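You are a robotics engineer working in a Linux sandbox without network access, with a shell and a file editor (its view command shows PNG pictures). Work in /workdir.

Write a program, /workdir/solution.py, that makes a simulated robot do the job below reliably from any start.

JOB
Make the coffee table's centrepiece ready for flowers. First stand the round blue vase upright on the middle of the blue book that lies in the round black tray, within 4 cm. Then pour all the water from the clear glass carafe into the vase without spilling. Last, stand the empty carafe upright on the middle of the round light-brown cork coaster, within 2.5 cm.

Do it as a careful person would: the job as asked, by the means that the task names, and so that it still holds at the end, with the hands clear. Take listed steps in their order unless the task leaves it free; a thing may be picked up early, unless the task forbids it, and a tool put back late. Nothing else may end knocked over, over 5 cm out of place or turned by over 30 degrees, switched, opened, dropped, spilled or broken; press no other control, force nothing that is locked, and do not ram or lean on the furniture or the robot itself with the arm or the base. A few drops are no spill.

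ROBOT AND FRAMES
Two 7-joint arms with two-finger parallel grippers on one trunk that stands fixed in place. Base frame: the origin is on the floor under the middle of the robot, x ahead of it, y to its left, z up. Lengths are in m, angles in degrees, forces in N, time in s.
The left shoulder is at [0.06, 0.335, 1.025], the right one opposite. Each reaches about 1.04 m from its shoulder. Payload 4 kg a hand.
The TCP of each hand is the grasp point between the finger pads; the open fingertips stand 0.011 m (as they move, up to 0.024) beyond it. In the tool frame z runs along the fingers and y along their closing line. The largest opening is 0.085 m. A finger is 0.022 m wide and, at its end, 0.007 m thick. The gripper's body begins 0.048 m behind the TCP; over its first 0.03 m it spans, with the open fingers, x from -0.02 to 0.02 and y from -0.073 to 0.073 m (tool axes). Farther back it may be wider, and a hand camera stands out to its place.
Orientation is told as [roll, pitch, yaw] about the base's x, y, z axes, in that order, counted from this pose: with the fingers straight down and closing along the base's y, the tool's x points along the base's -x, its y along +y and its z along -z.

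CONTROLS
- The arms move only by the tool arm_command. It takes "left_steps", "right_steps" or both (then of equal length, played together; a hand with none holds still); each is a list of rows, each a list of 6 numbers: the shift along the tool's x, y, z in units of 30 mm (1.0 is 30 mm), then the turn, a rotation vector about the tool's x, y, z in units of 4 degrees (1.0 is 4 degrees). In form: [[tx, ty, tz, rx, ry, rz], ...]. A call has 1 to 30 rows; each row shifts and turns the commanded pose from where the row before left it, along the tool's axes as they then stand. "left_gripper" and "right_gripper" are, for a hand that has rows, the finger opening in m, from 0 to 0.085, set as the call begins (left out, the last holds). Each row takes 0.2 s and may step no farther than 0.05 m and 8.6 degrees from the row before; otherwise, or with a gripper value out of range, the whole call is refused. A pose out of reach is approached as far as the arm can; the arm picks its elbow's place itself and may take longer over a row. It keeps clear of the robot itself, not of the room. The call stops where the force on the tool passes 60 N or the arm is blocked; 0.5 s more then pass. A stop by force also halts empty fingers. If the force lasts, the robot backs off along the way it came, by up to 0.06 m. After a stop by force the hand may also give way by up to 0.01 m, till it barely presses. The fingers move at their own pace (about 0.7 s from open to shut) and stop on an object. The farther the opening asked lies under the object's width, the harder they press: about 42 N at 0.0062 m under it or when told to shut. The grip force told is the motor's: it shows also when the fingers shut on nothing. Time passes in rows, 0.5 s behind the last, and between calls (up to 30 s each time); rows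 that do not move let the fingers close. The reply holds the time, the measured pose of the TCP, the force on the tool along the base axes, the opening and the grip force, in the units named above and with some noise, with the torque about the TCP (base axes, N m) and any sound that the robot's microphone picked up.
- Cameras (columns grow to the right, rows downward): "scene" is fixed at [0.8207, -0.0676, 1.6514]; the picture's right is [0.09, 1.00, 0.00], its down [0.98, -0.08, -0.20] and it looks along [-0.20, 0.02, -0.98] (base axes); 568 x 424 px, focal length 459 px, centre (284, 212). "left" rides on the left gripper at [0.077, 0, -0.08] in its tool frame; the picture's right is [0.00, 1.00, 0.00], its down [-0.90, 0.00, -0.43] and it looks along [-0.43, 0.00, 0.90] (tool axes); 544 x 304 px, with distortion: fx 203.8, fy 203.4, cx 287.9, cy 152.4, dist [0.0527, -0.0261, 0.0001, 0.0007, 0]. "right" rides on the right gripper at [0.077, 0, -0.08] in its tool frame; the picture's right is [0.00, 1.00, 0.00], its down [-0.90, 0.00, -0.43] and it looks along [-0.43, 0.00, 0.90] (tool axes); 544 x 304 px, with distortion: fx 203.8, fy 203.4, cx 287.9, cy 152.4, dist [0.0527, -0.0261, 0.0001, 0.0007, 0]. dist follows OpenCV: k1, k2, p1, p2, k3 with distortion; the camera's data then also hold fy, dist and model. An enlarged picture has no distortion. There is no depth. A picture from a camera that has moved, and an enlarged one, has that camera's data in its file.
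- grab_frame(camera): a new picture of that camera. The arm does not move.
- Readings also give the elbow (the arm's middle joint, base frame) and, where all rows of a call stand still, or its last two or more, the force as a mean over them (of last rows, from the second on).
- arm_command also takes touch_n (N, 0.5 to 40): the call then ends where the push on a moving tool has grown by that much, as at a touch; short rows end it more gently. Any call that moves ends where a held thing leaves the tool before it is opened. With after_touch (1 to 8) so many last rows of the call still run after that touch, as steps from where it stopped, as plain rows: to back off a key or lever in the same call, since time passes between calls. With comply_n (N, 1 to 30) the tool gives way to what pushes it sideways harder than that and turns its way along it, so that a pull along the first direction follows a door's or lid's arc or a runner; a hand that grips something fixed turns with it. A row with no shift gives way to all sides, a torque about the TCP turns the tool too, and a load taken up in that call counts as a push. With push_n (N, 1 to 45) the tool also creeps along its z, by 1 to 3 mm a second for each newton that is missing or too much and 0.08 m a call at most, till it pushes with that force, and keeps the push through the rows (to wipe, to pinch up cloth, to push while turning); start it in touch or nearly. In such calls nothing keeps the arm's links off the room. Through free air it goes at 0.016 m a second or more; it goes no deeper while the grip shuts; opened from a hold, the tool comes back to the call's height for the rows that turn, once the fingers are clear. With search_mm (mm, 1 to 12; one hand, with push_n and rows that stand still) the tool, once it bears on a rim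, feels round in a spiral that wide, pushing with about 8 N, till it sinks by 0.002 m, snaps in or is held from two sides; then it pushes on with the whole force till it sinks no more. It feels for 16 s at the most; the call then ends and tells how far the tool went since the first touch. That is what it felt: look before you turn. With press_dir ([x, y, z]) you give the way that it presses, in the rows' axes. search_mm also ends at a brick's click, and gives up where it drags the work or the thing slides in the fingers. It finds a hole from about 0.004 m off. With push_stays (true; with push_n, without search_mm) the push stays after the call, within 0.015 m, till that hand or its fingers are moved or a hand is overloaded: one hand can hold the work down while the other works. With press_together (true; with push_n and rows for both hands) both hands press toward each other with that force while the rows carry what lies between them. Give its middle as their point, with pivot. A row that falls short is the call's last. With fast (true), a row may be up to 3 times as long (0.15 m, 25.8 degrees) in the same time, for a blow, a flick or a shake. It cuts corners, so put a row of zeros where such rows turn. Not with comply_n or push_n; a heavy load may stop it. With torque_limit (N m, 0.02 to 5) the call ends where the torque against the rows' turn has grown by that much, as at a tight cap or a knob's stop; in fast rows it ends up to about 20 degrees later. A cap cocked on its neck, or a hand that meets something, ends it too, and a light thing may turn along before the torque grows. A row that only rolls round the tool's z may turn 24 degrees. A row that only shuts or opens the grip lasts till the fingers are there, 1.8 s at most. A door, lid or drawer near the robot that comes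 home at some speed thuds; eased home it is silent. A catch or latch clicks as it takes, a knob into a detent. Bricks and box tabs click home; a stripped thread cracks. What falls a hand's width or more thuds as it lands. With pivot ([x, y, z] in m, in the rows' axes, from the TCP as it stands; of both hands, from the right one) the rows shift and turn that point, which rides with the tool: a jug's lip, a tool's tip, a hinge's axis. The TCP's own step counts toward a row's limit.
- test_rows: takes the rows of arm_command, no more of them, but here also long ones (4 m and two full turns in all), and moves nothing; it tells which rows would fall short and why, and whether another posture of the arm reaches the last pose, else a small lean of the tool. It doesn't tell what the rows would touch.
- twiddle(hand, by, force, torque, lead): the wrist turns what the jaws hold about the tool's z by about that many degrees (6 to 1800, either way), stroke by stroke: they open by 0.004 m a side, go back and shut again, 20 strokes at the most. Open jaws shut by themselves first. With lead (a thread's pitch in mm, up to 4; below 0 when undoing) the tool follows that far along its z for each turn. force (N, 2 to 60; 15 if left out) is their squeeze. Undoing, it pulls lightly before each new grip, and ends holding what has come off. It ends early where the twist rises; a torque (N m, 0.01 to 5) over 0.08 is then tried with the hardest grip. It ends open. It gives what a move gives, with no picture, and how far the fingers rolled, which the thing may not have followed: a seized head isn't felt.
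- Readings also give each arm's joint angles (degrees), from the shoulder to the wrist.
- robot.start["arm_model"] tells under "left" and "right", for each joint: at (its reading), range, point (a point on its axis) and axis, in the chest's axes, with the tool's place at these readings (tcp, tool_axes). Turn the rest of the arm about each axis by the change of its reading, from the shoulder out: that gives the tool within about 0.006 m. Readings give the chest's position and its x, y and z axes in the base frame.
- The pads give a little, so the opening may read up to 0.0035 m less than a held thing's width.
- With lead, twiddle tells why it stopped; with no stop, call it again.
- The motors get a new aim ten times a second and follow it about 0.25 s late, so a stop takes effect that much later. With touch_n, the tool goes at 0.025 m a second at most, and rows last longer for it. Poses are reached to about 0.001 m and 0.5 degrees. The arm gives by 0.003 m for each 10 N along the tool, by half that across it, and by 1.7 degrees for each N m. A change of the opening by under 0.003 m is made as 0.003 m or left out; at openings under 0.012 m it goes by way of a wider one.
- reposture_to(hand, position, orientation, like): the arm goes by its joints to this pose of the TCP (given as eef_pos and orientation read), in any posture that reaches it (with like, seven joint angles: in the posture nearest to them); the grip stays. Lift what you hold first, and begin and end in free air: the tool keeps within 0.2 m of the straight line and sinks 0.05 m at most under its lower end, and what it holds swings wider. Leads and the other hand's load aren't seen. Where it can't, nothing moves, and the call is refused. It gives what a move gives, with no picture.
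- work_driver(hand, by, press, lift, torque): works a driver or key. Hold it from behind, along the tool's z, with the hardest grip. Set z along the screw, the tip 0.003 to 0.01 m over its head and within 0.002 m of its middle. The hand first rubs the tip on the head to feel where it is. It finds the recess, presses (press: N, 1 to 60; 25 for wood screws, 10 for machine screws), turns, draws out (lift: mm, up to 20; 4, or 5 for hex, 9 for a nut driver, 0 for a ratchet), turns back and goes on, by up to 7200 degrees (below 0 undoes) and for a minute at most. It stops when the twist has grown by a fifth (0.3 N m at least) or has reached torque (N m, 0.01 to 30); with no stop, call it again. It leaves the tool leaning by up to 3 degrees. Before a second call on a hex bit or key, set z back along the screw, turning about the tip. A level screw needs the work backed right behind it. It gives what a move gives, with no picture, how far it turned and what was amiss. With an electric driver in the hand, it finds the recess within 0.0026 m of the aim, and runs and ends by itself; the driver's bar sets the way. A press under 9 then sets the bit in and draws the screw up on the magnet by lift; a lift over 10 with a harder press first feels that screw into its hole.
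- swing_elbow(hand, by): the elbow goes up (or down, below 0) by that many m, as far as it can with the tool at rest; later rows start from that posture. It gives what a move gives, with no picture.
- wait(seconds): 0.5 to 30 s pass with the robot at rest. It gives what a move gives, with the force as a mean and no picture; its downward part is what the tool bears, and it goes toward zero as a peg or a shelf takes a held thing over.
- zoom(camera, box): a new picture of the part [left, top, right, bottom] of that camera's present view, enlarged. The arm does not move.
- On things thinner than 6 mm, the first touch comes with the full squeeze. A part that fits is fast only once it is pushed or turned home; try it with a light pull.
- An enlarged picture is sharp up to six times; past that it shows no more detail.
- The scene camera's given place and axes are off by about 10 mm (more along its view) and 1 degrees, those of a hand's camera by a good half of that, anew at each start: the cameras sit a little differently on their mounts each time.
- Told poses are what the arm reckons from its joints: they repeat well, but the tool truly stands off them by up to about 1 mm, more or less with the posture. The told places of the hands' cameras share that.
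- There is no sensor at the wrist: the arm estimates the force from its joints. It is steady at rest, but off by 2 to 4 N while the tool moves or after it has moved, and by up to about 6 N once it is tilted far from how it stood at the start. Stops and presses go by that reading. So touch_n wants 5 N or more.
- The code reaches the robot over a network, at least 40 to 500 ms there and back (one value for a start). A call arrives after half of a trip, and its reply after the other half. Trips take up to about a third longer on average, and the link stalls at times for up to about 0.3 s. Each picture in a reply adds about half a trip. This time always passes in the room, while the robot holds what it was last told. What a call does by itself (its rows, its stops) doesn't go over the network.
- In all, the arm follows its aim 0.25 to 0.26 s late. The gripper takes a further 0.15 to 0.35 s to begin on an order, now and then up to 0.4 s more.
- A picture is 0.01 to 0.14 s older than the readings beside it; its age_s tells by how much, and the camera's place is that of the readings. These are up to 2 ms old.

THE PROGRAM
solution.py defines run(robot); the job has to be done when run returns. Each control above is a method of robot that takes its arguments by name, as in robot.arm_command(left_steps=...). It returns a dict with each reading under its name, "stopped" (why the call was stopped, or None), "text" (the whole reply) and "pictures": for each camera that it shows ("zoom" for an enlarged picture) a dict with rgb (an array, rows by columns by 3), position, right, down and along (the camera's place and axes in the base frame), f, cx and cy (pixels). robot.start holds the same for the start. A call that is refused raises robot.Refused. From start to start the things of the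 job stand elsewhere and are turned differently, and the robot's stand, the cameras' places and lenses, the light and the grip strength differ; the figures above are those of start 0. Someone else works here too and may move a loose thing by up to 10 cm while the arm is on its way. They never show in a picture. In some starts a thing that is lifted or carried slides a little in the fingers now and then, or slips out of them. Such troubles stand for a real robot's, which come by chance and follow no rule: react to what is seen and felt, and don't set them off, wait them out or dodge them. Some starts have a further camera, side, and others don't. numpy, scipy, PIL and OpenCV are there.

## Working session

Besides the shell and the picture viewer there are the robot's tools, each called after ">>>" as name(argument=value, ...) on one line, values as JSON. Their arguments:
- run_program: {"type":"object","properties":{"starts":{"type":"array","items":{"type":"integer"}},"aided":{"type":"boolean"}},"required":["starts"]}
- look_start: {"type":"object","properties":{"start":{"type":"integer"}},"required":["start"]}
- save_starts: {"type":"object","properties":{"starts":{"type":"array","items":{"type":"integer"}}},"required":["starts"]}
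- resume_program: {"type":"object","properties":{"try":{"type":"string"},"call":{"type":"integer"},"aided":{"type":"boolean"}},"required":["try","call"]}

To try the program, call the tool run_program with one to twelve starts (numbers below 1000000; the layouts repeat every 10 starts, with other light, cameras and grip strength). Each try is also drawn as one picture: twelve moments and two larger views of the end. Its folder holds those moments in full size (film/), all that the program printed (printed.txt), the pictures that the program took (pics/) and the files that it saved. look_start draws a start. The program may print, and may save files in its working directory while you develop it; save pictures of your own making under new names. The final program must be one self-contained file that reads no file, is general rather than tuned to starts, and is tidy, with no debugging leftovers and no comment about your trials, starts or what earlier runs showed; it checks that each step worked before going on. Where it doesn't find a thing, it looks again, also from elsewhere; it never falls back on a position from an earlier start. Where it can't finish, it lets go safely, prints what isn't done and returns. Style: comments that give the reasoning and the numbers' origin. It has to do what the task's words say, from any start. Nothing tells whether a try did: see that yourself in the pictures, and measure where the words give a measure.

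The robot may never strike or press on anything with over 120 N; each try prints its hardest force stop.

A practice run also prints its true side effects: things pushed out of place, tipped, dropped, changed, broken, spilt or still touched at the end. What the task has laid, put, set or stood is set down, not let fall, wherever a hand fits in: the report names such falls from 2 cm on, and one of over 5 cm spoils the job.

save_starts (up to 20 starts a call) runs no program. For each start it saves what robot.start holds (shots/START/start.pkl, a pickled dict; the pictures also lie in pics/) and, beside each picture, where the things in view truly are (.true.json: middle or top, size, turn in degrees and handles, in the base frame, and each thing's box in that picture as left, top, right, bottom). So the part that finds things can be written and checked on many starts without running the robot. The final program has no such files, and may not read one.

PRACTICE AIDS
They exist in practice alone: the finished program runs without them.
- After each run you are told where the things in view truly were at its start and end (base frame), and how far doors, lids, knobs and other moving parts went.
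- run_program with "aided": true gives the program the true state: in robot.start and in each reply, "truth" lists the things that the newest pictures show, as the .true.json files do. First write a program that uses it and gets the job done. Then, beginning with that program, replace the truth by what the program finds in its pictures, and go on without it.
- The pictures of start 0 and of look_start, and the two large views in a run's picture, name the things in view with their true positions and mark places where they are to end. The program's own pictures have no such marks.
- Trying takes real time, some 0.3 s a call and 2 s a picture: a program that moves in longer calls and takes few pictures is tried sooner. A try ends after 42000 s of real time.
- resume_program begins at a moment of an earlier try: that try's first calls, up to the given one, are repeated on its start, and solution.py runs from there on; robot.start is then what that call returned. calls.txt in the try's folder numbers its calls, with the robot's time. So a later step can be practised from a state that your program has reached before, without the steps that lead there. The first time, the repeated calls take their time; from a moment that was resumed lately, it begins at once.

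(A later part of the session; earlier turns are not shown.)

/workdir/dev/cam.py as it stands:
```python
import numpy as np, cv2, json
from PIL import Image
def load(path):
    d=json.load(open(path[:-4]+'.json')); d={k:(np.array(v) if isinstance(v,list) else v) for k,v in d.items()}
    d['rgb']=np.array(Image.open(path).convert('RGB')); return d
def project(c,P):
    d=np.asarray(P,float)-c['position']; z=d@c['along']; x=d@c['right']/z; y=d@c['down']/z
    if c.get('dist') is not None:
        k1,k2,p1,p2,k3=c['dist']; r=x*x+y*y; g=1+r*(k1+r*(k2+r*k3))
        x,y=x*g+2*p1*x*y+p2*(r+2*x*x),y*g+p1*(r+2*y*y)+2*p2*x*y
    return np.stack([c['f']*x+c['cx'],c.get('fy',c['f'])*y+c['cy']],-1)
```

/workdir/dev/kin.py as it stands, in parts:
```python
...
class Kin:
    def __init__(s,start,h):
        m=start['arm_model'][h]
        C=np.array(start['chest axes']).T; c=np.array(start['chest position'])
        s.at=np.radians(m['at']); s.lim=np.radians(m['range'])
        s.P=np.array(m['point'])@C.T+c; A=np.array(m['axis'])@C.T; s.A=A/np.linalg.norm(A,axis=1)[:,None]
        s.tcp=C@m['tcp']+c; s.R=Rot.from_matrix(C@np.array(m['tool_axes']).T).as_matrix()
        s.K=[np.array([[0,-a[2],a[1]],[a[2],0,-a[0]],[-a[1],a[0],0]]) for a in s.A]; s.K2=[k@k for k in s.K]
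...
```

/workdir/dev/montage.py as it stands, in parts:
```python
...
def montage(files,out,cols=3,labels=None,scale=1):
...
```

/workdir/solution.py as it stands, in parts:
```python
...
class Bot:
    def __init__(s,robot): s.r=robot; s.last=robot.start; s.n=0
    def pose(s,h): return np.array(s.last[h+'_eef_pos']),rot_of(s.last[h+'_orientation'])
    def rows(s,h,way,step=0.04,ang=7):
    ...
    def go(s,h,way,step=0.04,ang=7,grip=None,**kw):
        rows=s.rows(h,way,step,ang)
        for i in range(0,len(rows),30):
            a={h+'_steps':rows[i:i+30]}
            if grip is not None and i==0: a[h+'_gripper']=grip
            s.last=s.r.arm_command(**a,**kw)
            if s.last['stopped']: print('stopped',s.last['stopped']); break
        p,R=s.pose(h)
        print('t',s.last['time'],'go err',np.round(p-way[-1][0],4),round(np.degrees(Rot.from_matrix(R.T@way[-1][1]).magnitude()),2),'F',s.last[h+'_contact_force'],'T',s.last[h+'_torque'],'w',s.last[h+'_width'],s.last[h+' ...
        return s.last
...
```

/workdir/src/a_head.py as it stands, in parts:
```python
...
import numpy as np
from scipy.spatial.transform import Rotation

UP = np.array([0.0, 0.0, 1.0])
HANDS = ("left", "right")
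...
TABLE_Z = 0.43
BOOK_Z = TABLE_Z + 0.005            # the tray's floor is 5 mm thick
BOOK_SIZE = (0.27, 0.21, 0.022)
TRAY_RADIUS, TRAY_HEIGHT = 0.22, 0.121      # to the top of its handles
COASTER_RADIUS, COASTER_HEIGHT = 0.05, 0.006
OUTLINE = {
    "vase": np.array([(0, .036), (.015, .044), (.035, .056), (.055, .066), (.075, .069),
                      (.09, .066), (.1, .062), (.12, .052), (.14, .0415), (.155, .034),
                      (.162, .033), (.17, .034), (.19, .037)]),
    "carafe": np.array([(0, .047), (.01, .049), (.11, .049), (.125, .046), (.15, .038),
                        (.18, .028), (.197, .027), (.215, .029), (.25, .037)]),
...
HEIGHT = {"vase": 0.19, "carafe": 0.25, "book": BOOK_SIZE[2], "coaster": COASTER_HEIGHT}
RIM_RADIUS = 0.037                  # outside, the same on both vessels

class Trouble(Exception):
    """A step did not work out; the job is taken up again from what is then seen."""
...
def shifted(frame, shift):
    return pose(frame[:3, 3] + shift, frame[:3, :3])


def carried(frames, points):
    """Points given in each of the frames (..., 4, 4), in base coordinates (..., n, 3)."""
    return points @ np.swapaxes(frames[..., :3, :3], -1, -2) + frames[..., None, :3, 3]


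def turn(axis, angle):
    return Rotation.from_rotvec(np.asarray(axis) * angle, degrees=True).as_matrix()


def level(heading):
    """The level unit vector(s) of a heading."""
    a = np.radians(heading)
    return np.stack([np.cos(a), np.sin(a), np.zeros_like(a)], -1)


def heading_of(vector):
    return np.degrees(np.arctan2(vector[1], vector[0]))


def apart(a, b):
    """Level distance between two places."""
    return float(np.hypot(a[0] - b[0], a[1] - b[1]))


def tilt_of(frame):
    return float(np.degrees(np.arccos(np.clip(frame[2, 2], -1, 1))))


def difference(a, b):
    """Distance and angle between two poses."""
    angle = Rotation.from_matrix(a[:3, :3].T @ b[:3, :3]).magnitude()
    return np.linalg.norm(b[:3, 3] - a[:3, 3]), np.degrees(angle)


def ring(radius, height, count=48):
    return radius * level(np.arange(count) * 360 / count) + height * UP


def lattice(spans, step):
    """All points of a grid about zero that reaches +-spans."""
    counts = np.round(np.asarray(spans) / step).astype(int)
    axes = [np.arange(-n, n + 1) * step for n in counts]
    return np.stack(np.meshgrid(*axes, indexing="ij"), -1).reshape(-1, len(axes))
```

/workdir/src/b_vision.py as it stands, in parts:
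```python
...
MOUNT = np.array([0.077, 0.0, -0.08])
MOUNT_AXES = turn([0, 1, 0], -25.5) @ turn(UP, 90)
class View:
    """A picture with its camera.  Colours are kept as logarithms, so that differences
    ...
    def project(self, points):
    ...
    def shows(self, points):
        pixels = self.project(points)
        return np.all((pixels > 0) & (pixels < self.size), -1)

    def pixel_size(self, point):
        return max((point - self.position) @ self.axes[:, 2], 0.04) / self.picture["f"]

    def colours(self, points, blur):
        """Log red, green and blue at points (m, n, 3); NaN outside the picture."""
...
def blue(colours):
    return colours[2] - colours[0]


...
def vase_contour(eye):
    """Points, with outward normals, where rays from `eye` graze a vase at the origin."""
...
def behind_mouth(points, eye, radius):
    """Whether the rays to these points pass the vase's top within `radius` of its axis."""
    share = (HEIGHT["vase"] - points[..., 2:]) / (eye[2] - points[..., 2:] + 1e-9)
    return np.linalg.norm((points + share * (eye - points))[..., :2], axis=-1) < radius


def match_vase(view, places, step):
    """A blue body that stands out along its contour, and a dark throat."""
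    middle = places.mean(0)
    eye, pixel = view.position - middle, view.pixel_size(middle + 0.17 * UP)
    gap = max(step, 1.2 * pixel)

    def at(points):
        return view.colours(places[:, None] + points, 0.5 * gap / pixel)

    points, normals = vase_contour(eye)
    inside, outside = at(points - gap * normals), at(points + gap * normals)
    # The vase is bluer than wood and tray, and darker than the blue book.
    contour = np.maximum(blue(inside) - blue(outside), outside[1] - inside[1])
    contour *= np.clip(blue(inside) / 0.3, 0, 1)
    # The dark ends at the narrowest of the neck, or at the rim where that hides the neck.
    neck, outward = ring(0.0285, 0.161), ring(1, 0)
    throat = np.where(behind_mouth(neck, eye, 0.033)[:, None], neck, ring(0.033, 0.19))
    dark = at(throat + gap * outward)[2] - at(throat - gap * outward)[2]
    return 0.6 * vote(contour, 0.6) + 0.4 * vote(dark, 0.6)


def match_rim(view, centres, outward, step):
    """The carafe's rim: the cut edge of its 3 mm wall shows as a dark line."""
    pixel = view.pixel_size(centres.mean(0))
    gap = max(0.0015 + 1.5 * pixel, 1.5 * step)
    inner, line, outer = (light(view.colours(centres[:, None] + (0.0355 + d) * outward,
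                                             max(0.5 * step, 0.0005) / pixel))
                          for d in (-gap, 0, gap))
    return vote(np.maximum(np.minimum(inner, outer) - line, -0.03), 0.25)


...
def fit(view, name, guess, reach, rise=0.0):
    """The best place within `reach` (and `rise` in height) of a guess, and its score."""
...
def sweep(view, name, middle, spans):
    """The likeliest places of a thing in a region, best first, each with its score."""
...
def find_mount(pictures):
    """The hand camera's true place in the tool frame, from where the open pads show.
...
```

View /workdir/dev/m1.png

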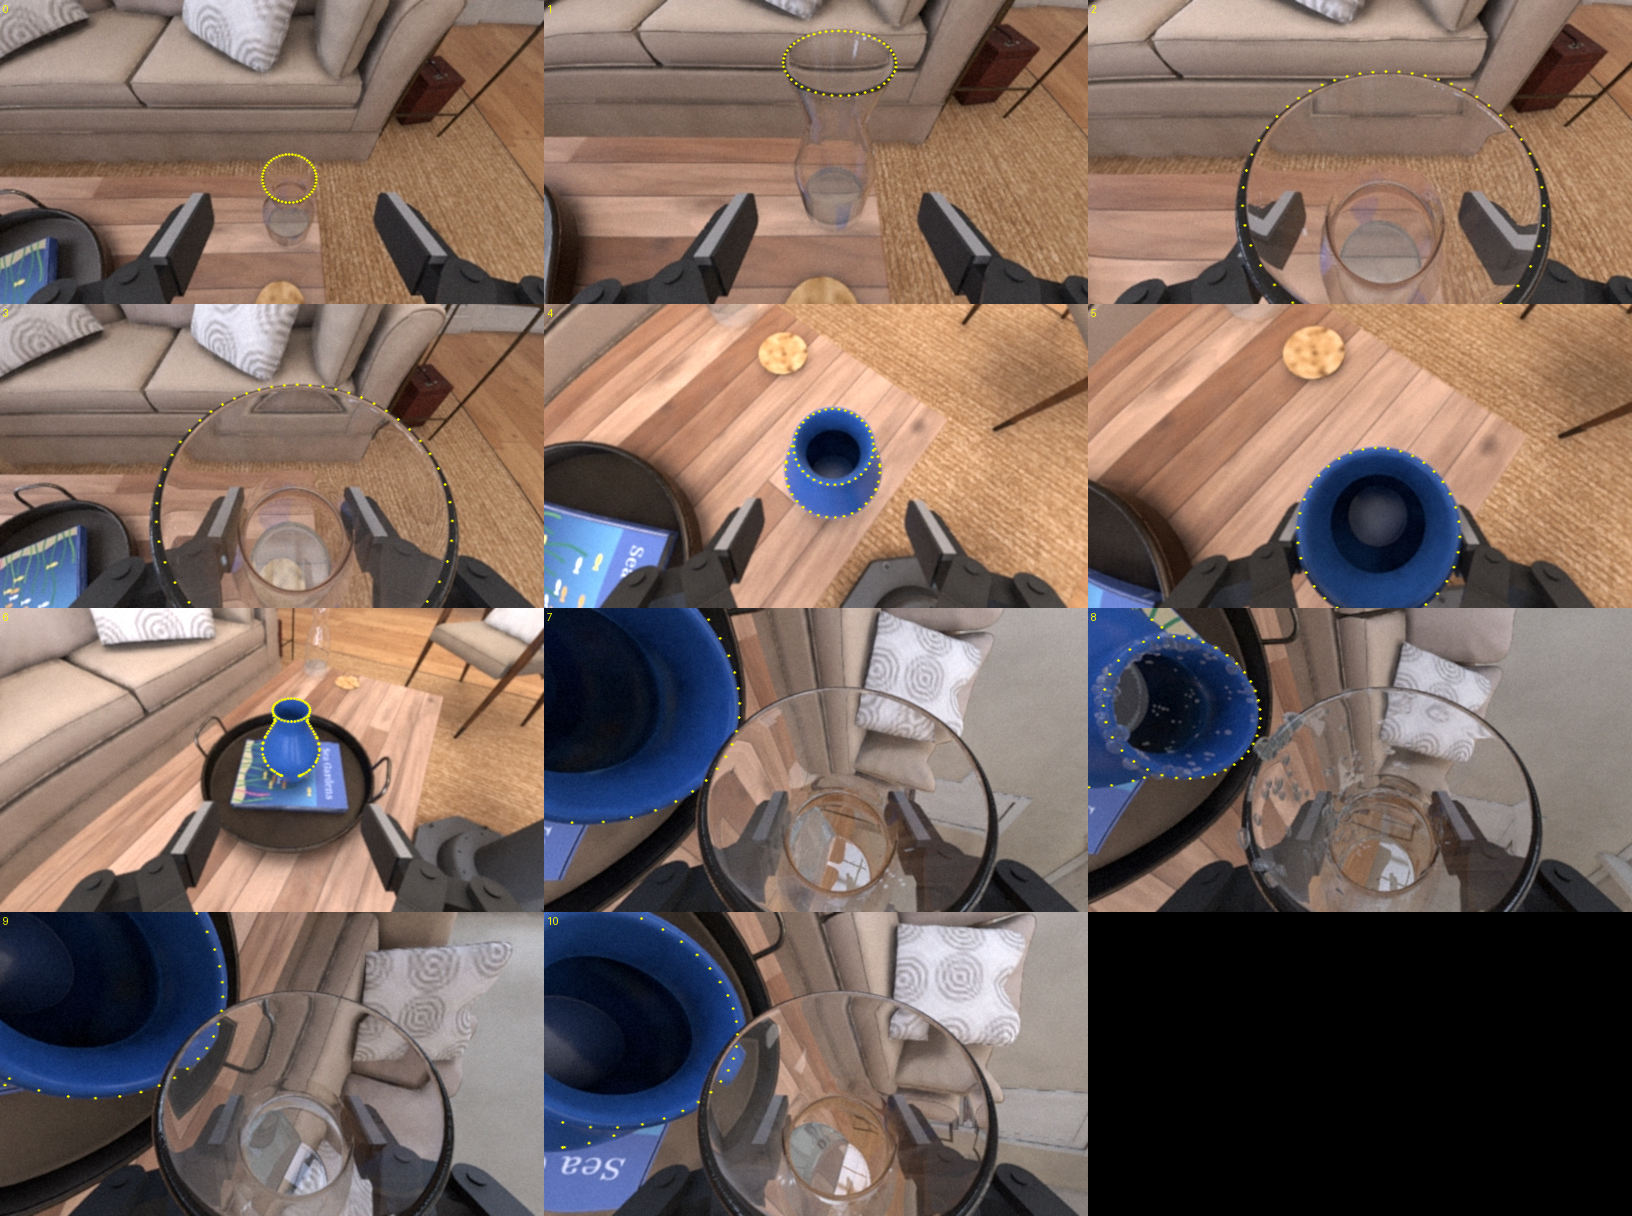

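```bash
cd /workdir; cat > dev/t7.py <<'E'
import sys,pickle,json,time; sys.path.insert(0,'dev')
from cam import load; from montage import montage
exec(open('src/a_head.py').read()+open('src/b_vision.py').read())
np.set_printoptions(precision=2,suppress=True,linewidth=220)
acc={}
for s in range(40):
    st=pickle.load(open(f'shots/{s}/start.pkl','rb')); v=View(st['pictures']['scene'])
    p=sweep(v,'vase',np.array([0.68,0,TABLE_Z]),[0.42,0.7])[0][0]
    pts,nn=vase_contour(v.position-p); pts,nn=pts[36:],nn[36:]
    d=np.arange(-6,7)*0.001
    acc.setdefault('belly R',[]).append(np.exp(v.colours(p+pts+d[:,None,None]*nn,0)[0]).mean(1))
    r=np.arange(20,42)*0.001
    acc.setdefault('throat B',[]).append(np.exp(v.colours(p+np.array([ring(x,0.165) for x in r]),0)[2]).mean(1))
    p=sweep(v,'carafe',np.array([0.68,0,TABLE_Z]),[0.42,0.7])[0][0]
    acc.setdefault('carafe',[]).append(np.exp(v.colours(p+np.array([ring(x,0.25) for x in r]),0)[1]).mean(1))
for k in acc: print(k,np.mean(acc[k],0).round())
out=[]
for run,f,n,T,z in (('004','008_right','carafe',[.866,-.337,.43],0.25),('004','008_right','carafe',[.866,-.337,.43],0.197),('007','045_right',None,None,0),('006','004_left','vase',[.468,-.184,.43],.19),('006','004_left','vase',[.468,-.184,.43],.161),('006','010_left','vase',[.468,-.185,.43],.19),('006','010_left','vase',[.468,-.185,.43],.161)):
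    if n is None: continue
    h=f.split('_')[1]; m,q=find_mount([load(f'runs/004_start8/pics/000_{h}.png')]+[load('runs/004_start8/pics/003_right.png' if h=='right' else 'runs/006_start8/pics/004_left.png')])
    v=View(load(f'runs/{run}_start8/pics/{f}.png')); v.position=v.position+v.axes@MOUNT_AXES.T@(m-MOUNT); T=np.array(T)
    p,s=fit(v,n,T,0.006,0.004 if n=='carafe' else 0)
    g=lattice([.05,.05,0],0.0002).reshape(501,501,3)+p+z*UP
    uv=(v.project(g)-0.5).astype(np.float32); im=cv2.remap(v.picture['rgb'],uv,None,cv2.INTER_CUBIC); im=(255*(im/255)**0.6).astype(np.uint8)
    for r in (20,25,30,35,40):
        for u in ring(r*5,0,24): cv2.circle(im,(int(round(250+u[0])),int(round(250+u[1]))),1,(255,255,0),-1)
    out.append(im)
montage(out,'dev/m1.png',3)
E
python3 dev/t7.py
```

```text
belly R [ 70.  74.  79.  86.  96. 109. 122. 135. 144. 151. 155. 157. 158.]
throat B [ 45.  47.  49.  53.  60.  68.  80.  92. 105. 116. 126. 132. 137. 140. 142. 144. 145. 146. 146. 147. 147. 147.]
carafe [141. 141. 141. 140. 140. 140. 139. 138. 137. 136. 135. 133. 126. 113.  96.  86.  91. 108. 128. 140. 145. 145.]
```

View /workdir/dev/m1.png

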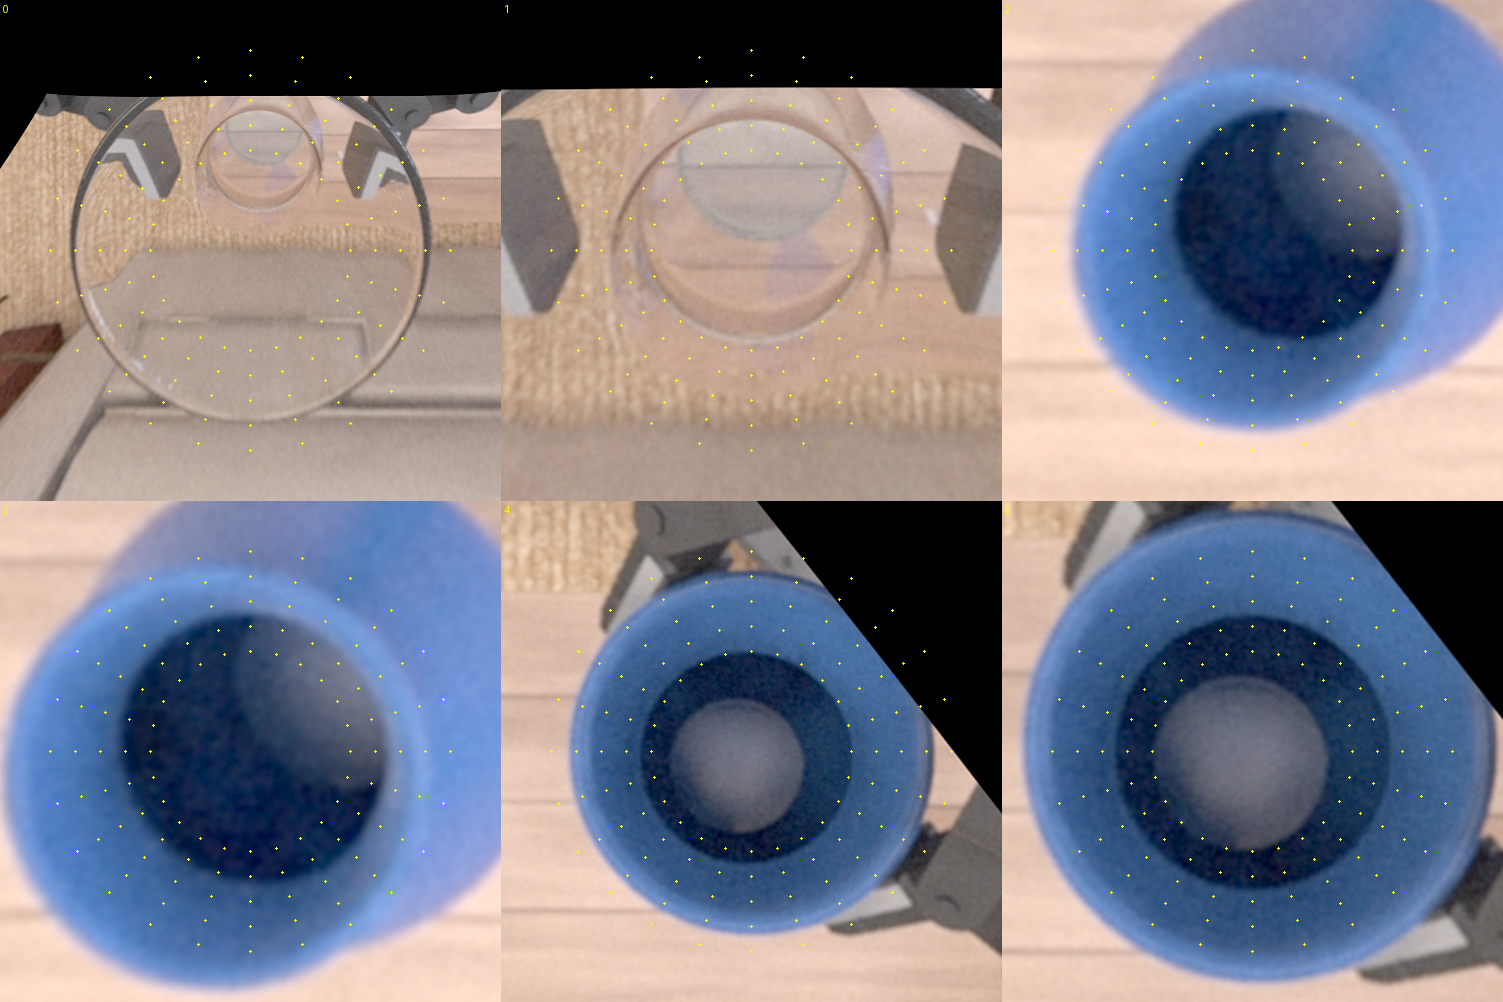

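```bash
cd /workdir; python3 - <<'E'
s=open('src/b_vision.py').read()
s=s.replace("ring(0.0285, 0.161)","ring(0.027, 0.16)").replace("behind_mouth(neck, eye, 0.033)[:, None], neck, ring(0.033, 0.19))","behind_mouth(neck, eye, 0.0325)[:, None], neck, ring(0.0325, 0.19))")
s=s.replace("(0.0355 + d)","(0.035 + d)")
open('src/b_vision.py','w').write(s)
s=open('src/a_head.py').read()
s=s.replace("RIM_RADIUS = 0.037 ","RIM_RADIUS = 0.0365").replace("(.075, .069)","(.075, .0685)").replace("(.055, .066)","(.055, .065)")
s=s.replace("from scipy.spatial.transform import Rotation","from scipy.optimize import least_squares\nfrom scipy.spatial.transform import Rotation")
s=s.replace("TRAY_RADIUS, TRAY_HEIGHT = 0.22, 0.121      # to the top of its handles","TRAY_HEIGHT = 0.121                 # to the top of its handles")
open('src/a_head.py','w').write(s)
E
cat > src/c_arm.py <<'E'

# -------------------------------------------------------------------------------- arms

OPEN = 0.085
# Most that a row (0.2 s) may shift and turn the tool.
BRISK, STEADY, GENTLE = (0.04, 7.0), (0.025, 4.0), (0.01, 2.0)
# Balls (x, y, z, radius; tool frame) that cover the open fingers, palm, wrist and cameras.
HAND_BALLS = np.array([(0, y * side, z, r) for side in (1, -1) for y, z, r in
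                       [(.047, 0, .016), (.055, -.04, .022), (.05, -.085, .026)]]
                      + [(0, 0, -.095, .04), (0, 0, -.15, .048), (0, 0, -.22, .048),
                         (.082, 0, -.091, .024), (.06, 0, -.15, .045), (-.047, 0, -.105, .028)])
OUT_OF_REACH = 100.0                # cost of a way that cannot be gone


def tool_axes(heading, dip):
    """Fingers along `heading`, `dip` below level, closing level, with the camera on top."""
    return turn(UP, heading) @ turn([0, 1, 0], 90 + dip) @ turn(UP, 180)


def resample(ways, shares, pace):
    """Poses at the given shares (0 to 1) of each of the ways (m, n, 4, 4), and the ways'
    lengths in rows at that pace."""
    count = len(ways)
    shifts = np.diff(ways[..., :3, 3], axis=1)
    turns = np.swapaxes(ways[:, :-1, :3, :3], -1, -2) @ ways[:, 1:, :3, :3]
    turns = Rotation.from_matrix(turns.reshape(-1, 3, 3)).as_rotvec().reshape(count, -1, 3)
    rows = 1e-9 + np.maximum(np.linalg.norm(shifts, axis=-1) / pace[0],
                             np.degrees(np.linalg.norm(turns, axis=-1)) / pace[1])
    ends = np.cumsum(rows, 1)
    wanted = ends[:, -1:] * shares
    leg = np.arange(count)[:, None], (wanted[..., None] > ends[:, None, :-1]).sum(-1)
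    part = (1 - (ends[leg] - wanted) / rows[leg])[..., None]
    poses = ways[leg]
    poses[..., :3, 3] += part * shifts[leg]
    poses[..., :3, :3] = poses[..., :3, :3] @ Rotation.from_rotvec(
        (part * turns[leg]).reshape(-1, 3)).as_matrix().reshape(count, -1, 3, 3)
    return poses, ends[:, -1]


def rows_through(poses):
    """The rows of arm_command that lead from the first pose through the others."""
    steps = np.linalg.inv(poses[:-1]) @ poses[1:]
    turns = Rotation.from_matrix(steps[:, :3, :3]).as_rotvec(degrees=True)
    return np.c_[steps[:, :3, 3] / 0.03, turns / 4].tolist()


def gap_to(name, place, points):
    """Distance from points to a standing vessel, taken as a stack of discs."""
    away = np.linalg.norm(points[..., :2] - place[:2], axis=-1)
    gap = np.full(away.shape, np.inf)
    for height in np.linspace(0, HEIGHT[name], 12):
        radius = np.interp(height, *OUTLINE[name].T)
        gap = np.minimum(gap, np.hypot(np.maximum(away - radius, 0),
                                       points[..., 2] - place[2] - height))
    return gap


class Arm:
    def __init__(self, robot, hand):
        self.robot, self.hand, self.reply = robot, hand, robot.start
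        self.side = 1 if hand == "left" else -1
        self.mount = MOUNT
        self.held = None            # the name of the vessel in the grip
        self.hold = None            # its pose in the tool frame; its x is the hand's heading
        model = robot.start["arm_model"][hand]
        chest = pose(robot.start["chest position"], np.transpose(robot.start["chest axes"]))
        self.zero, self.limits = np.array(model["at"]), np.transpose(model["range"])
        self.pivots = carried(chest, np.array(model["point"]))
        axes = np.array(model["axis"]) @ chest[:3, :3].T
        self.axes = axes / np.linalg.norm(axes, axis=1, keepdims=True)
        self.tool = chest @ pose(model["tcp"], np.transpose(model["tool_axes"]))
        self.shoulder = self.pivots[1]

    def read(self, key):
        return np.array(self.reply[f"{self.hand}_{key}"], float)

    @property
    def pose(self):
        told = Rotation.from_euler("xyz", self.read("orientation"), degrees=True).as_matrix()
        return pose(self.read("eef_pos"), told @ np.diag([-1.0, 1.0, -1.0]))

    def headings(self, place, spread=90, step=15):
        """Headings to try at a place, about the line from the shoulder."""
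        return heading_of(place - self.shoulder) + np.arange(-spread, spread + 1, step)

    # Planning

    def forward(self, joints):
        """Tool poses, joint points and joint axes for joint angles (m, 7)."""
        frame = np.tile(np.eye(4), (len(joints), 1, 1))
        points, axes = [], []
        for pivot, axis, angle in zip(self.pivots, self.axes, np.radians(joints - self.zero).T):
            points.append(frame[:, :3, :3] @ pivot + frame[:, :3, 3])
            axes.append(frame[:, :3, :3] @ axis)
            link = np.tile(np.eye(4), (len(joints), 1, 1))
            link[:, :3, :3] = Rotation.from_rotvec(angle[:, None] * axis).as_matrix()
            link[:, :3, 3] = pivot - link[:, :3, :3] @ pivot
            frame = frame @ link
        return frame @ self.tool, np.stack(points, 1), np.stack(axes, 1)

    def strain(self, joints):
        """How deep (0 to +-1) each joint is in the last 40 degrees before a stop."""
        return (joints - np.clip(joints, self.limits[0] + 40, self.limits[1] - 40)) / 40

    def follow(self, joints, goals):
        """Take joint angles (m, 7) to nearby poses by the least motion, leaning away from the
        stops, much as the robot does.  Gives the angles, the joint points and the miss."""
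        for attempt in range(4):
            tool, points, axes = self.forward(joints)
            twist = Rotation.from_matrix(goals[:, :3, :3] @ np.swapaxes(tool[:, :3, :3], 1, 2))
            miss = np.c_[goals[:, :3, 3] - tool[:, :3, 3], 0.3 * twist.as_rotvec()]
            if attempt == 3:
                return joints, points, np.linalg.norm(miss, axis=1)
            effect = np.concatenate([np.cross(axes, tool[:, None, :3, 3] - points), 0.3 * axes], 2)
            jacobian = np.swapaxes(effect, 1, 2)
            ease = -0.1 * (attempt == 0) * self.strain(joints)[..., None]
            change = ease + effect @ np.linalg.solve(jacobian @ effect + 2e-4 * np.eye(6),
                                                     miss[..., None] - jacobian @ ease)
            joints = np.clip(joints + np.clip(np.degrees(change[..., 0]), -25, 25), *self.limits)

    def costs(self, plans, obstacles):
        """Rate plans by nearness to joint stops, nearness to things, and length.  A plan is a
        list of legs, a leg a list of poses; `obstacles` has a {name: place} for each leg."""
        count = len(plans)
        joints = np.tile(self.read("joint angles"), (count, 1))
        here = np.tile(self.pose, (count, 1, 1, 1))
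        balls = HAND_BALLS
        if self.held:
            skin = np.concatenate([ring(np.interp(z, *OUTLINE[self.held].T), z, 10)
                                   for z in (0, 0.075, 0.125)])
            balls = np.r_[balls, np.c_[carried(self.hold, skin), np.full(len(skin), 0.004)]]
        radii = np.r_[balls[:, 3], [0.06] * 3]      # and the elbow, the forearm and the wrist
        total = np.zeros(count)
        for legs, things in zip(zip(*plans), obstacles):
            ways = np.concatenate([here, np.array(legs)], 1)
            rows = resample(ways, np.ones(1), BRISK)[1]
            steps = int(rows.max() / 1.3) + 1
            poses = resample(ways, np.arange(1, steps + 1) / steps, BRISK)[0]
            worst, gap = np.zeros(count), np.full(count, np.inf)
            for goals in np.swapaxes(poses, 0, 1):
                joints, points, miss = self.follow(joints, goals)
                worst = np.maximum(worst, (self.strain(joints) ** 2).sum(1)
                                   + (miss > 0.003) * OUT_OF_REACH * (0.1 + miss))
                body = np.concatenate([carried(goals, balls[:, :3]), points[:, 3:6]], 1)
                for name, place in things.items():
                    gap = np.minimum(gap, (gap_to(name, place, body) - radii).min(1))
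            total += (worst + 0.01 * rows + 4 * np.clip(1 - gap / 0.06, 0, 1) ** 2
                      + OUT_OF_REACH * (gap < 0.006))
            here = ways[:, -1:]
        return total

    def can_go(self, way):
        rows = rows_through(np.array([self.pose, *way]))
        try:
            reply = self.robot.test_rows(**{f"{self.hand}_steps": rows})
        except self.robot.Refused:
            return False
        return f"{self.hand} hand would fall short" not in reply

    def choose(self, plans, obstacles, extra=0.0):
        """The index of the cheapest plan that the robot itself says it can follow."""
        costs = self.costs(plans, obstacles) + extra
        for index in np.argsort(costs)[:40]:
            if costs[index] < OUT_OF_REACH and self.can_go(sum(plans[index], [])):
                return index
        raise Trouble(f"the {self.hand} arm finds no clear way")

    # Moving

    def command(self, rows, **options):
        self.reply = self.robot.arm_command(**{f"{self.hand}_steps": rows}, **options)
        # Shut fingers read under 40 mm only when neither neck is between them.
        if self.held and self.read("width") < 0.04:
            name, self.held = self.held, None
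            raise Trouble(f"the {name} has slipped out of the fingers")
        return self.reply["stopped"]

    def move(self, way, pace):
        """Go through the poses, easing in and out so that nothing sloshes or swings."""
        ways = np.array([[self.pose, *way]])
        length = resample(ways, np.ones(1), pace)[1][0]
        calls = int(length / 27) + 1
        count = int(length / calls) + 3
        speeds = np.minimum(np.minimum(np.arange(count), np.arange(count)[::-1]) + 1, 3)
        for call in range(calls):
            poses = resample(ways, (call + np.cumsum(speeds) / speeds.sum()) / calls, pace)[0][0]
            stopped = self.command(rows_through(np.array([self.pose, *poses])))
            distance, angle = difference(self.pose, poses[-1])
            if stopped or distance > 0.015 or angle > 4:
                raise Trouble(f"the {self.hand} hand did not get through: {stopped or 'short'}")

    def settle(self, goal):
        """Take out what is left of a move's error."""
        distance, angle = difference(self.pose, goal)
        if distance > 0.0015 or angle > 1:
            self.move([goal], GENTLE)

    def grip(self, width):
        self.command([[0.0] * 6] * 2, **{f"{self.hand}_gripper": width})

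    def park(self):
        """Hold the hand high and off to its own side, camera on top.  The joint angles asked
        for put the wrist joints mid-range, which leaves them room to pour either way."""
        for swing, reach in itertools.product((40, 25, 55), (0.6, 0.68)):
            goal = pose(self.shoulder + reach * level(self.side * swing) - 0.1 * UP,
                        tool_axes(self.side * (swing - 25), 35))
            if difference(self.pose, goal)[0] < 0.01:
                return
            angles = Rotation.from_matrix(goal[:3, :3] @ np.diag([-1.0, 1.0, -1.0]))
            try:
                self.reply = self.robot.reposture_to(
                    hand=self.hand, position=goal[:3, 3].tolist(),
                    orientation=angles.as_euler("xyz", degrees=True).tolist(),
                    like=[-swing, 40, 0, 115, 0, -35, 0])
            except self.robot.Refused:
                continue
            if not self.reply["stopped"]:
                return
        raise Trouble(f"the {self.hand} arm cannot get out of the way")

E
cat > src/d_room.py <<'E'

# -------------------------------------------------------------------- where things are

# The part of the table's plane that the arms can work in: its middle and half its sides.
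WORK_MIDDLE, WORK_SPANS = (0.68, 0.0), (0.45, 0.75)
# Scores that tell a thing from anything else in view (other things reach 0.25, a tray handle
# 0.39 as a rim; the thing itself 0.5 to 1), and the lower one that will do, partly hidden
# as it may be, at the very place where it is expected.
SURE = {"vase": 0.35, "book": 0.5, "carafe": 0.45, "coaster": 0.4}
LIKELY = 0.27
# The height of what a fit mostly goes by.
SEEN_AT = dict(HEIGHT, vase=0.13)


class Room:
    def __init__(self, robot, arms):
        self.robot, self.arms = robot, arms
        self.fixed = [name for name in ("scene", "side") if name in robot.start["pictures"]]
        self.corrections = {camera: np.zeros(6) for camera in self.fixed}
        self.anchors = {camera: [] for camera in self.fixed}    # (point, pixel, doubt in m)
        self.places = {}
        self.sightings = {}         # name: (fixed camera, pixel, the place it took that for)

    def view(self, camera, picture=None, correction=None):
        """A view, by default a new one, with the camera's pose put right."""
        view = View(picture or self.robot.grab_frame(camera=camera)["pictures"][camera])
        if camera in self.arms:
            arm = self.arms[camera]
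            view.position = arm.read("eef_pos") + view.axes @ MOUNT_AXES.T @ arm.mount
        else:
            correction = self.corrections[camera] if correction is None else correction
            view.position = view.position + correction[:3]
            view.axes = turn(correction[3:], 1) @ view.axes
        return view

    def search(self, view, name):
        """The thing's place if this view shows it for sure, else None."""
        middle = np.array([*WORK_MIDDLE, BOOK_Z if name == "book" else TABLE_Z])
        for place, score in sweep(view, name, middle, WORK_SPANS)[:1]:
            floor = self.floor_under(name, place)
            if floor != place[2]:
                place, score = fit(view, name, np.array([*place[:2], floor]), 0.04)
            if score > SURE[name]:
                return place
        return None

    def floor_under(self, name, place):
        if name == "book":
            return BOOK_Z
        for base, reach in (("book", 0.16), ("coaster", COASTER_RADIUS)):
            if name in OUTLINE and base in self.places and apart(place, self.places[base]) < reach:
                return self.places[base][2] + HEIGHT[base]
        return TABLE_Z

    def anchor(self, camera, point, pixel, doubt):
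        """Note that a fixed camera shows a known point at a pixel, and fit its pose anew.
        The told pose counts as good to 12 mm and 1 degree."""
        self.anchors[camera].append((point, pixel, doubt))
        points, pixels, doubts = (np.array(column) for column in zip(*self.anchors[camera]))

        def misfit(correction):
            view = self.view(camera, self.robot.start["pictures"][camera], correction)
            error = (view.project(points) - pixels) * view.pixel_size(point) / doubts[:, None]
            return np.r_[error.ravel(), correction[:3] / 0.012, correction[3:]]

        self.corrections[camera] = least_squares(misfit, self.corrections[camera]).x

    def calibrate(self):
        """From the pictures of the start, which are all of one moment: the hand cameras by
        their fingers, then the fixed cameras by what the hand cameras see."""
        pictures = self.robot.start["pictures"]
        for hand, arm in self.arms.items():
            arm.mount = find_mount([pictures[hand]])[0]
        views = {camera: self.view(camera, pictures[camera]) for camera in (*self.fixed, *HANDS)}
        for name, camera in itertools.product(HEIGHT, self.fixed):
            rough = self.search(views[camera], name)
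            if rough is None:
                continue
            pixel = views[camera].project(rough + SEEN_AT[name] * UP)
            for hand in HANDS:
                place, score = fit(views[hand], name, rough, 0.06)
                whole = views[hand].shows(place + ring(0.17 if name == "book" else 0.05, 0)).all()
                if score > SURE[name] and whole:
                    # Half a degree at the camera, and more where the ray falls flat.
                    ray = place + SEEN_AT[name] * UP - views[hand].position
                    self.anchor(camera, place + SEEN_AT[name] * UP, pixel,
                                0.01 * (ray @ ray) / abs(ray[2]))

    def measured(self, name, place):
        """Take a close look's result, and let the fixed camera learn from it."""
        camera, pixel, seen = self.sightings.pop(name, (None, None, None))
        if camera and apart(seen, place) < 0.015:       # else it was moved in between
            self.anchor(camera, place + SEEN_AT[name] * UP, pixel, 0.0015)
        self.places[name] = place

    def look(self, names, cameras=None):
        """Look for these things, camera by camera.  Gives the names of those not seen."""
        missing = list(names)
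        for camera in cameras or (*self.fixed, *HANDS):
            if not missing:
                break
            view = self.view(camera)
            for name in list(missing):
                place = self.search(view, name)
                if place is not None:
                    # Far hand views are the least exact: they only tell of real moves.
                    if camera in self.fixed:
                        pixel = view.project(place + SEEN_AT[name] * UP)
                        self.sightings[name], self.places[name] = (camera, pixel, place), place
                    elif name not in self.places or apart(place, self.places[name]) > 0.02:
                        self.places[name] = place
                elif name not in self.places or fit(view, name, self.places[name], 0.008)[1] < LIKELY:
                    continue
                missing.remove(name)
        return missing

    def vessels(self, but=None):
        """What stands tall enough to be in a hand's way."""
        return {name: self.places[name] for name in OUTLINE if name != but and name in self.places}

E
cat > src/e_job.py <<'E'

# ----------------------------------------------------------------------------- the job

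GOAL = {"vase": "book", "carafe": "coaster"}
# Well inside the 4 and 2.5 cm that are asked, to leave room for the cameras' error.
GOOD_ENOUGH = {"vase": 0.025, "carafe": 0.016}
# Height of the grasp: the waist of the neck, where the flare above keeps it from sliding.
NECK = {"vase": 0.168, "carafe": 0.198}
GRIP_WIDTH = {"vase": (0.062, 0.079), "carafe": (0.050, 0.068)}
# Dips of the fingers, the preferred first.  The table is too low for a level hand, and
# beyond 30 degrees the palm would meet the carafe's rim.
DIPS = {"vase": (45, 55, 35), "carafe": (30, 22)}
CRUISE_Z = TABLE_Z + HEIGHT["carafe"] + 0.1         # an empty hand passes over everything
CARRY_Z = TABLE_Z + TRAY_HEIGHT + 0.02              # a vessel's foot passes over the tray
# The pour: the carafe's tilt, and how far its lip is then short of and above the middle of
# the vase's mouth.  Up to 60 degrees this keeps the carafe clear of vase and tray.  Water
# reaches the lip at about 85 degrees and shoots forward, so the lip stays on the near side,
# and low, so that the mouth catches the spray.  The carafe's shoulder slopes by 20 degrees:
# it drains only beyond 110.
POUR = np.array([(0, .11, .18), (30, .07, .145), (45, .05, .11), (60, .03, .07), (70, .02, .03),
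                 (78, .016, .013), (86, .016, .007), (100, .016, .005), (114, .015, .005),
                 (128, .014, .006)])
AIM_TILT, FULL_TILT = 60, POUR[-1, 0]


def hold_at(name, dip):
    """A vessel's pose in the tool frame when it is gripped as planned."""
    return np.linalg.inv(pose(NECK[name] * UP, tool_axes(0, dip)))


def standing(hold, place, heading):
    """The tool pose that has a vessel upright at a place."""
    return pose(place, turn(UP, heading)) @ np.linalg.inv(hold)


def backed(tool, distance):
    return shifted(tool, -distance * tool[:3, 2])


def at_least(tool, height):
    return shifted(tool, max(height - tool[2, 3], 0) * UP)


def pouring(hold, vase, style, tilts):
    """Tool poses of the pour.  A style is the angle from the hand's heading to the way the
    carafe leans, and that way as it begins to lean and from AIM_TILT on."""
    lean, first, last = style
    poses = []
    for tilt in tilts:
        toward = np.interp(tilt, (0, AIM_TILT), (first, last))
        short, above = (np.interp(tilt, POUR[:, 0], column) for column in POUR.T[1:])
        lip = vase - short * level(toward) + (HEIGHT["vase"] + above) * UP
        axes = turn(UP, toward) @ turn([0, 1, 0], tilt) @ turn(UP, -lean)
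        foot = lip - axes @ (RIM_RADIUS * level(lean) + HEIGHT["carafe"] * UP)
        poses.append(pose(foot, axes) @ np.linalg.inv(hold))
    return poses


def tilts_between(start, end, step=4):
    return np.linspace(start, end, int(abs(end - start) / step) + 2)[1:]


def detours(start, end):
    """Ways from one pose to another: straight, and bent to either side."""
    half = resample(np.array([[start, end]]), np.array([0.5]), STEADY)[0][0, 0]
    across = level(heading_of(end[:3, 3] - start[:3, 3]) + 90)
    return [[shifted(half, bend * across), end] for bend in (0, 0.1, -0.1, 0.22, -0.22)]


class Job:
    def __init__(self, robot):
        self.robot = robot
        self.arms = {hand: Arm(robot, hand) for hand in HANDS}
        self.room = Room(robot, self.arms)
        self.places = self.room.places
        self.poured = False

    # Looking

    def survey(self):
        """With the arms out of the way, see where everything is."""
        for arm in self.arms.values():
            arm.park()
        missing = self.room.look(("book", "coaster", "vase", "carafe"))
        if missing == ["coaster"] and self.in_place("carafe"):
            return                  # hidden under the carafe, and seen nowhere else
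        for arm in self.arms.values():
            for swing, reach in itertools.product((0, -30), (0.55, 0.72)):
                heading = arm.side * swing
                lookout = pose(arm.shoulder + reach * level(heading) - 0.17 * UP,
                               tool_axes(heading, 45))
                if missing and arm.can_go([lookout]):
                    arm.move([lookout], BRISK)
                    missing = self.room.look(missing)
            arm.park()
        if missing:
            raise Trouble(f"no camera shows the {' or the '.join(missing)} standing on the table")

    def in_place(self, name):
        return (name in self.places and GOAL[name] in self.places
                and apart(self.places[name], self.places[GOAL[name]]) < GOOD_ENOUGH[name])

    def top_of(self, name):
        return self.places[name] + HEIGHT[name] * UP

    def look_closely(self, arm, name):
        """Measure a standing vessel from the hand.  False if it is not where expected."""
        place, score = fit(self.room.view(arm.hand), name, self.places[name], 0.024)
        if score < LIKELY or apart(place, self.places[name]) > 0.02:
            return False
        self.room.measured(name, place)
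        return True

    def check_hold(self, arm):
        """See how the vessel sits in the fingers now.  Gives the view used."""
        name, view, tool = arm.held, self.room.view(arm.hand), arm.pose
        # Fit in the vessel's own frame, in which it stands upright at the origin.
        inward = np.linalg.inv(arm.hold)
        local = View(view.picture)
        local.position, local.axes = carried(inward, arm.mount)[0], inward[:3, :3] @ MOUNT_AXES
        shift, score = fit(local, name, np.zeros(3), 0.012, 0.016)
        if score < 0.2:
            raise Trouble(f"the {name} does not sit in the fingers as it did")
        arm.hold = arm.hold @ pose(shift)
        return view

    def water_seen(self, arm, view):
        """Looking down the neck, the water is a grey disc that ends at the carafe's wall."""
        arc = level(np.linspace(-35, 35, 15))
        inside, outside = (blue(view.colours(carried(arm.pose @ arm.hold, r * arc + 0.02 * UP)[None], 2))
                           for r in (0.032, 0.062))
        return float(np.median(inside - outside))

    # Taking and setting down

    def approaches(self, arm, name, place, dip):
        """For each heading, the legs of a grasp: over to a pose from which the camera sees the
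        vessel with the fingers still above its rim, then in along the fingers."""
        plans = []
        for heading in arm.headings(place):
            grasp = standing(hold_at(name, dip), place, heading)
            watch = at_least(backed(grasp, 0.11), place[2] + HEIGHT[name] + 0.05)
            plans.append([[at_least(arm.pose, CRUISE_Z), at_least(watch, CRUISE_Z), watch],
                          [backed(grasp, 0.06), grasp]])
        return plans

    def pour_styles(self, arm, vase):
        """A lean of about 60 degrees lets the pads, not friction, bear most of the carafe's
        moment, and keeps the lower finger off the vase.  Tilting swings the wrist round toward
        the mouth, so the carafe is turned the other way by some 55 degrees as it leans."""
        return [(lean, heading + lean, heading + lean + np.sign(lean) * swing)
                for heading in arm.headings(vase, 60, 15)
                for lean in (60, -60) for swing in (25, 55, 85)]

    def choose_grasp(self, name):
        """The arm and dip that suit every station of this vessel's errand best."""
        others = self.room.vessels(but=name)
        options = []
        for arm, (rank, dip) in itertools.product(self.arms.values(), enumerate(DIPS[name])):
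            cost = 0.2 * rank + sum(
                arm.costs(self.approaches(arm, name, place, dip), [others] * 2).min()
                for place in (self.places[name], self.top_of(GOAL[name])))
            if name == "carafe" and not self.poured:
                vase = self.places["vase"]
                cost += arm.costs([[pouring(hold_at(name, dip), vase, style, POUR[:, 0])]
                                   for style in self.pour_styles(arm, vase)], [{}]).min()
            options.append((cost, arm, dip))
        return min(options, key=lambda option: option[0])[1:]

    def reach_for(self, arm, name, dip):
        """Bring the open fingers round the neck.  False if the vessel has been moved."""
        plans = self.approaches(arm, name, self.places[name], dip)
        index = arm.choose(plans, [self.room.vessels(but=name)] * 2)
        heading, before = arm.headings(self.places[name])[index], self.room.vessels()
        arm.move(plans[index][0], BRISK)
        self.room.look(self.room.vessels(but=name), ["scene"])
        if any(apart(place, self.places[other]) > 0.02 for other, place in before.items()):
            return False
        for distance in (0.06, 0.0):
            if not self.look_closely(arm, name):
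                return False
            goal = backed(standing(hold_at(name, dip), self.places[name], heading), distance)
            arm.move([goal], GENTLE)
        arm.settle(goal)
        return True

    def take(self, name):
        arm, dip = self.choose_grasp(name)
        for _ in range(4):
            if self.reach_for(arm, name, dip):
                break
            print(f"Something has been moved; looking for the {name} again.")
            self.withdraw(arm, 0.03)
            if self.room.look(("book", "coaster", "vase", "carafe")):
                self.survey()
        else:
            raise Trouble(f"the hand camera does not find the {name}")
        arm.grip(0.0)
        low, high = GRIP_WIDTH[name]
        if not low < arm.read("width") < high:
            raise Trouble(f"the fingers did not close on the neck of the {name}")
        arm.held, arm.hold = name, hold_at(name, dip)
        # Try the grip just off the table before trusting it any higher.
        self.check_hold(arm)
        arm.move([shifted(arm.pose, 0.015 * UP)], GENTLE)
        self.check_hold(arm)
        arm.move([shifted(arm.pose, (CARRY_Z - (arm.pose @ arm.hold)[2, 3]) * UP)], STEADY)
        return arm

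    def carry(self, arm, place):
        """Take the held vessel to above a place.  Gives the hand's heading there."""
        self.room.look(self.room.vessels(but=arm.held), ["scene"])
        options = []
        for heading in arm.headings(place):
            down = standing(arm.hold, place, heading)
            over = shifted(down, (CARRY_Z - place[2]) * UP)
            options += [(heading, [way, [down, backed(down, 0.03)]]) for way in detours(arm.pose, over)]
        headings, plans = zip(*options)
        index = arm.choose(plans, [self.room.vessels(but=arm.held)] * 2)
        arm.move(plans[index][0], STEADY)
        return headings[index]

    def lower(self, arm, place, heading):
        """Go down to just short of the place."""
        self.check_hold(arm)
        arm.move([standing(arm.hold, place + 0.025 * UP, heading)], STEADY)
        self.check_hold(arm)

    def set_down(self, arm, place, heading):
        """Feel for the support, let go and back off."""
        arm.move([standing(arm.hold, place + 0.008 * UP, heading)], GENTLE)
        # The force reading drifts by up to 4 N in motion, so a touch that comes too early
        # has to come a second time to count.
        touches = 0
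        for _ in range(3):
            way = np.array([shifted(arm.pose, -0.0015 * row * UP) for row in range(13)])
            touches += bool(arm.command(rows_through(way), touch_n=6))
            if touches > 1 or touches and (arm.pose @ arm.hold)[2, 3] < place[2] + 0.003:
                break
        else:
            raise Trouble(f"the {arm.held} meets no support")
        self.places[arm.held] = place
        self.room.sightings.pop(arm.held, None)
        self.let_go(arm)

    def let_go(self, arm):
        arm.held = None
        arm.grip(OPEN)
        if arm.read("width") < OPEN - 0.003:
            arm.grip(OPEN)
        self.withdraw(arm, 0.09)

    def withdraw(self, arm, distance):
        clear = backed(arm.pose, distance)
        arm.move([clear], GENTLE)
        arm.move([at_least(clear, CRUISE_Z)], BRISK)

    def put(self, arm):
        """Stand the held vessel on its goal, following the goal if that is moved."""
        base = GOAL[arm.held]
        self.room.look([base])
        for _ in range(4):
            place = self.top_of(base)
            heading = self.carry(arm, place)
            self.room.look([base])
            if apart(place, self.places[base]) < 0.012:
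                self.lower(arm, place, heading)
                self.set_down(arm, place, heading)
                return
            print(f"The {base} has been moved; following it.")
        raise Trouble(f"the {base} does not stay put")

    # Pouring

    def bring_to_vase(self, arm):
        """Hold the carafe upright beside the vase.  Gives the style of pour chosen."""
        self.room.look(("book", "vase"))
        for _ in range(4):
            if not self.in_place("vase"):
                raise Trouble("the vase is no longer on the middle of the book")
            vase = self.places["vase"]
            options = []
            for style in self.pour_styles(arm, vase):
                poses = pouring(arm.hold, vase, style, POUR[:, 0])
                options += [(style, [way, poses[1:]]) for way in detours(arm.pose, poses[0])]
            styles, plans = zip(*options)
            index = arm.choose(plans, [{"vase": vase}, {}])
            arm.move(plans[index][0], STEADY)
            self.room.look(("book", "vase"))
            if apart(vase, self.places["vase"]) < 0.012:
                return styles[index]
        raise Trouble("the vase does not stay put")

    def tip(self, arm, style):
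        """Empty the carafe into the vase and bring it upright again."""
        def go(tilt, pace):
            tilts = tilts_between(tilt_of(arm.pose @ arm.hold), tilt)
            arm.move(pouring(arm.hold, self.places["vase"], style, tilts), pace)

        self.check_hold(arm)
        try:
            go(AIM_TILT, STEADY)
            # Here one picture shows both rims, so the camera's own error cancels.
            place, score = fit(self.check_hold(arm), "vase", self.places["vase"], 0.024)
            if score < 0.15 or apart(place, self.places["vase"]) > 0.02:
                raise Trouble("the vase is not under the lip")
            self.places["vase"] = place
            go(78, GENTLE)
            # 4 degrees a second give a thin stream.  Between the stages the lip is put
            # back over the mouth if the carafe has slid.
            for tilt, rate in ((94, 0.8), (110, 0.8), (FULL_TILT, 1.5)):
                self.check_hold(arm)
                go(tilt, (0.004, rate))
            arm.reply = self.robot.wait(seconds=1.5)        # the last drops
            self.check_hold(arm)
            return tilt_of(arm.pose @ arm.hold) > FULL_TILT - 8
        finally:
            if arm.held:
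                go(0, STEADY)

    def pour(self, arm):
        over_wood = arm.pose
        full = self.water_seen(arm, self.check_hold(arm))
        for _ in range(2):
            drained = self.tip(arm, self.bring_to_vase(arm))
            # Compare against the same background as before.
            plans = [[way] for way in detours(arm.pose, over_wood)]
            arm.move(plans[arm.choose(plans, [self.room.vessels(but="carafe")])][0], STEADY)
            left = self.water_seen(arm, self.check_hold(arm))
            if drained and left < max(0.5 * full, 0.06):
                self.poured = True
                return
        raise Trouble("there is still water in the carafe")

    # The whole

    def make_safe(self):
        """After trouble: stand whatever is held where it was taken from, and clear the hands."""
        for arm in self.arms.values():
            arm.reply = self.robot.wait(seconds=0.5)
            if arm.held and arm.read("width") > 0.04:
                place = self.places[arm.held]
                self.set_down(arm, place, self.carry(arm, place))
            elif arm.pose[2, 3] < CRUISE_Z or arm.read("width") < OPEN - 0.003:
                self.let_go(arm)

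    def undone(self):
        steps = {"the vase is not on the middle of the book": self.in_place("vase"),
                 "the water is not poured": self.poured,
                 "the carafe is not on the middle of the coaster": self.in_place("carafe")}
        return [text for text, done in steps.items() if not done]

    def next_step(self):
        if not self.in_place("vase"):
            self.put(self.take("vase"))
        else:
            arm = self.take("carafe")
            if not self.poured:
                self.pour(arm)
            self.put(arm)

    def run(self):
        self.room.calibrate()
        for _ in range(8):
            try:
                self.survey()
                if not self.undone():
                    print("Done: the vase is on the book, filled, and the carafe on the coaster.")
                    return
                self.next_step()
            except (Trouble, self.robot.Refused) as trouble:
                print(f"Trouble: {trouble}.")
                self.make_safe()
        print("Not done: " + "; ".join(self.undone() or ["the result could not be checked"]) + ".")


def run(robot):
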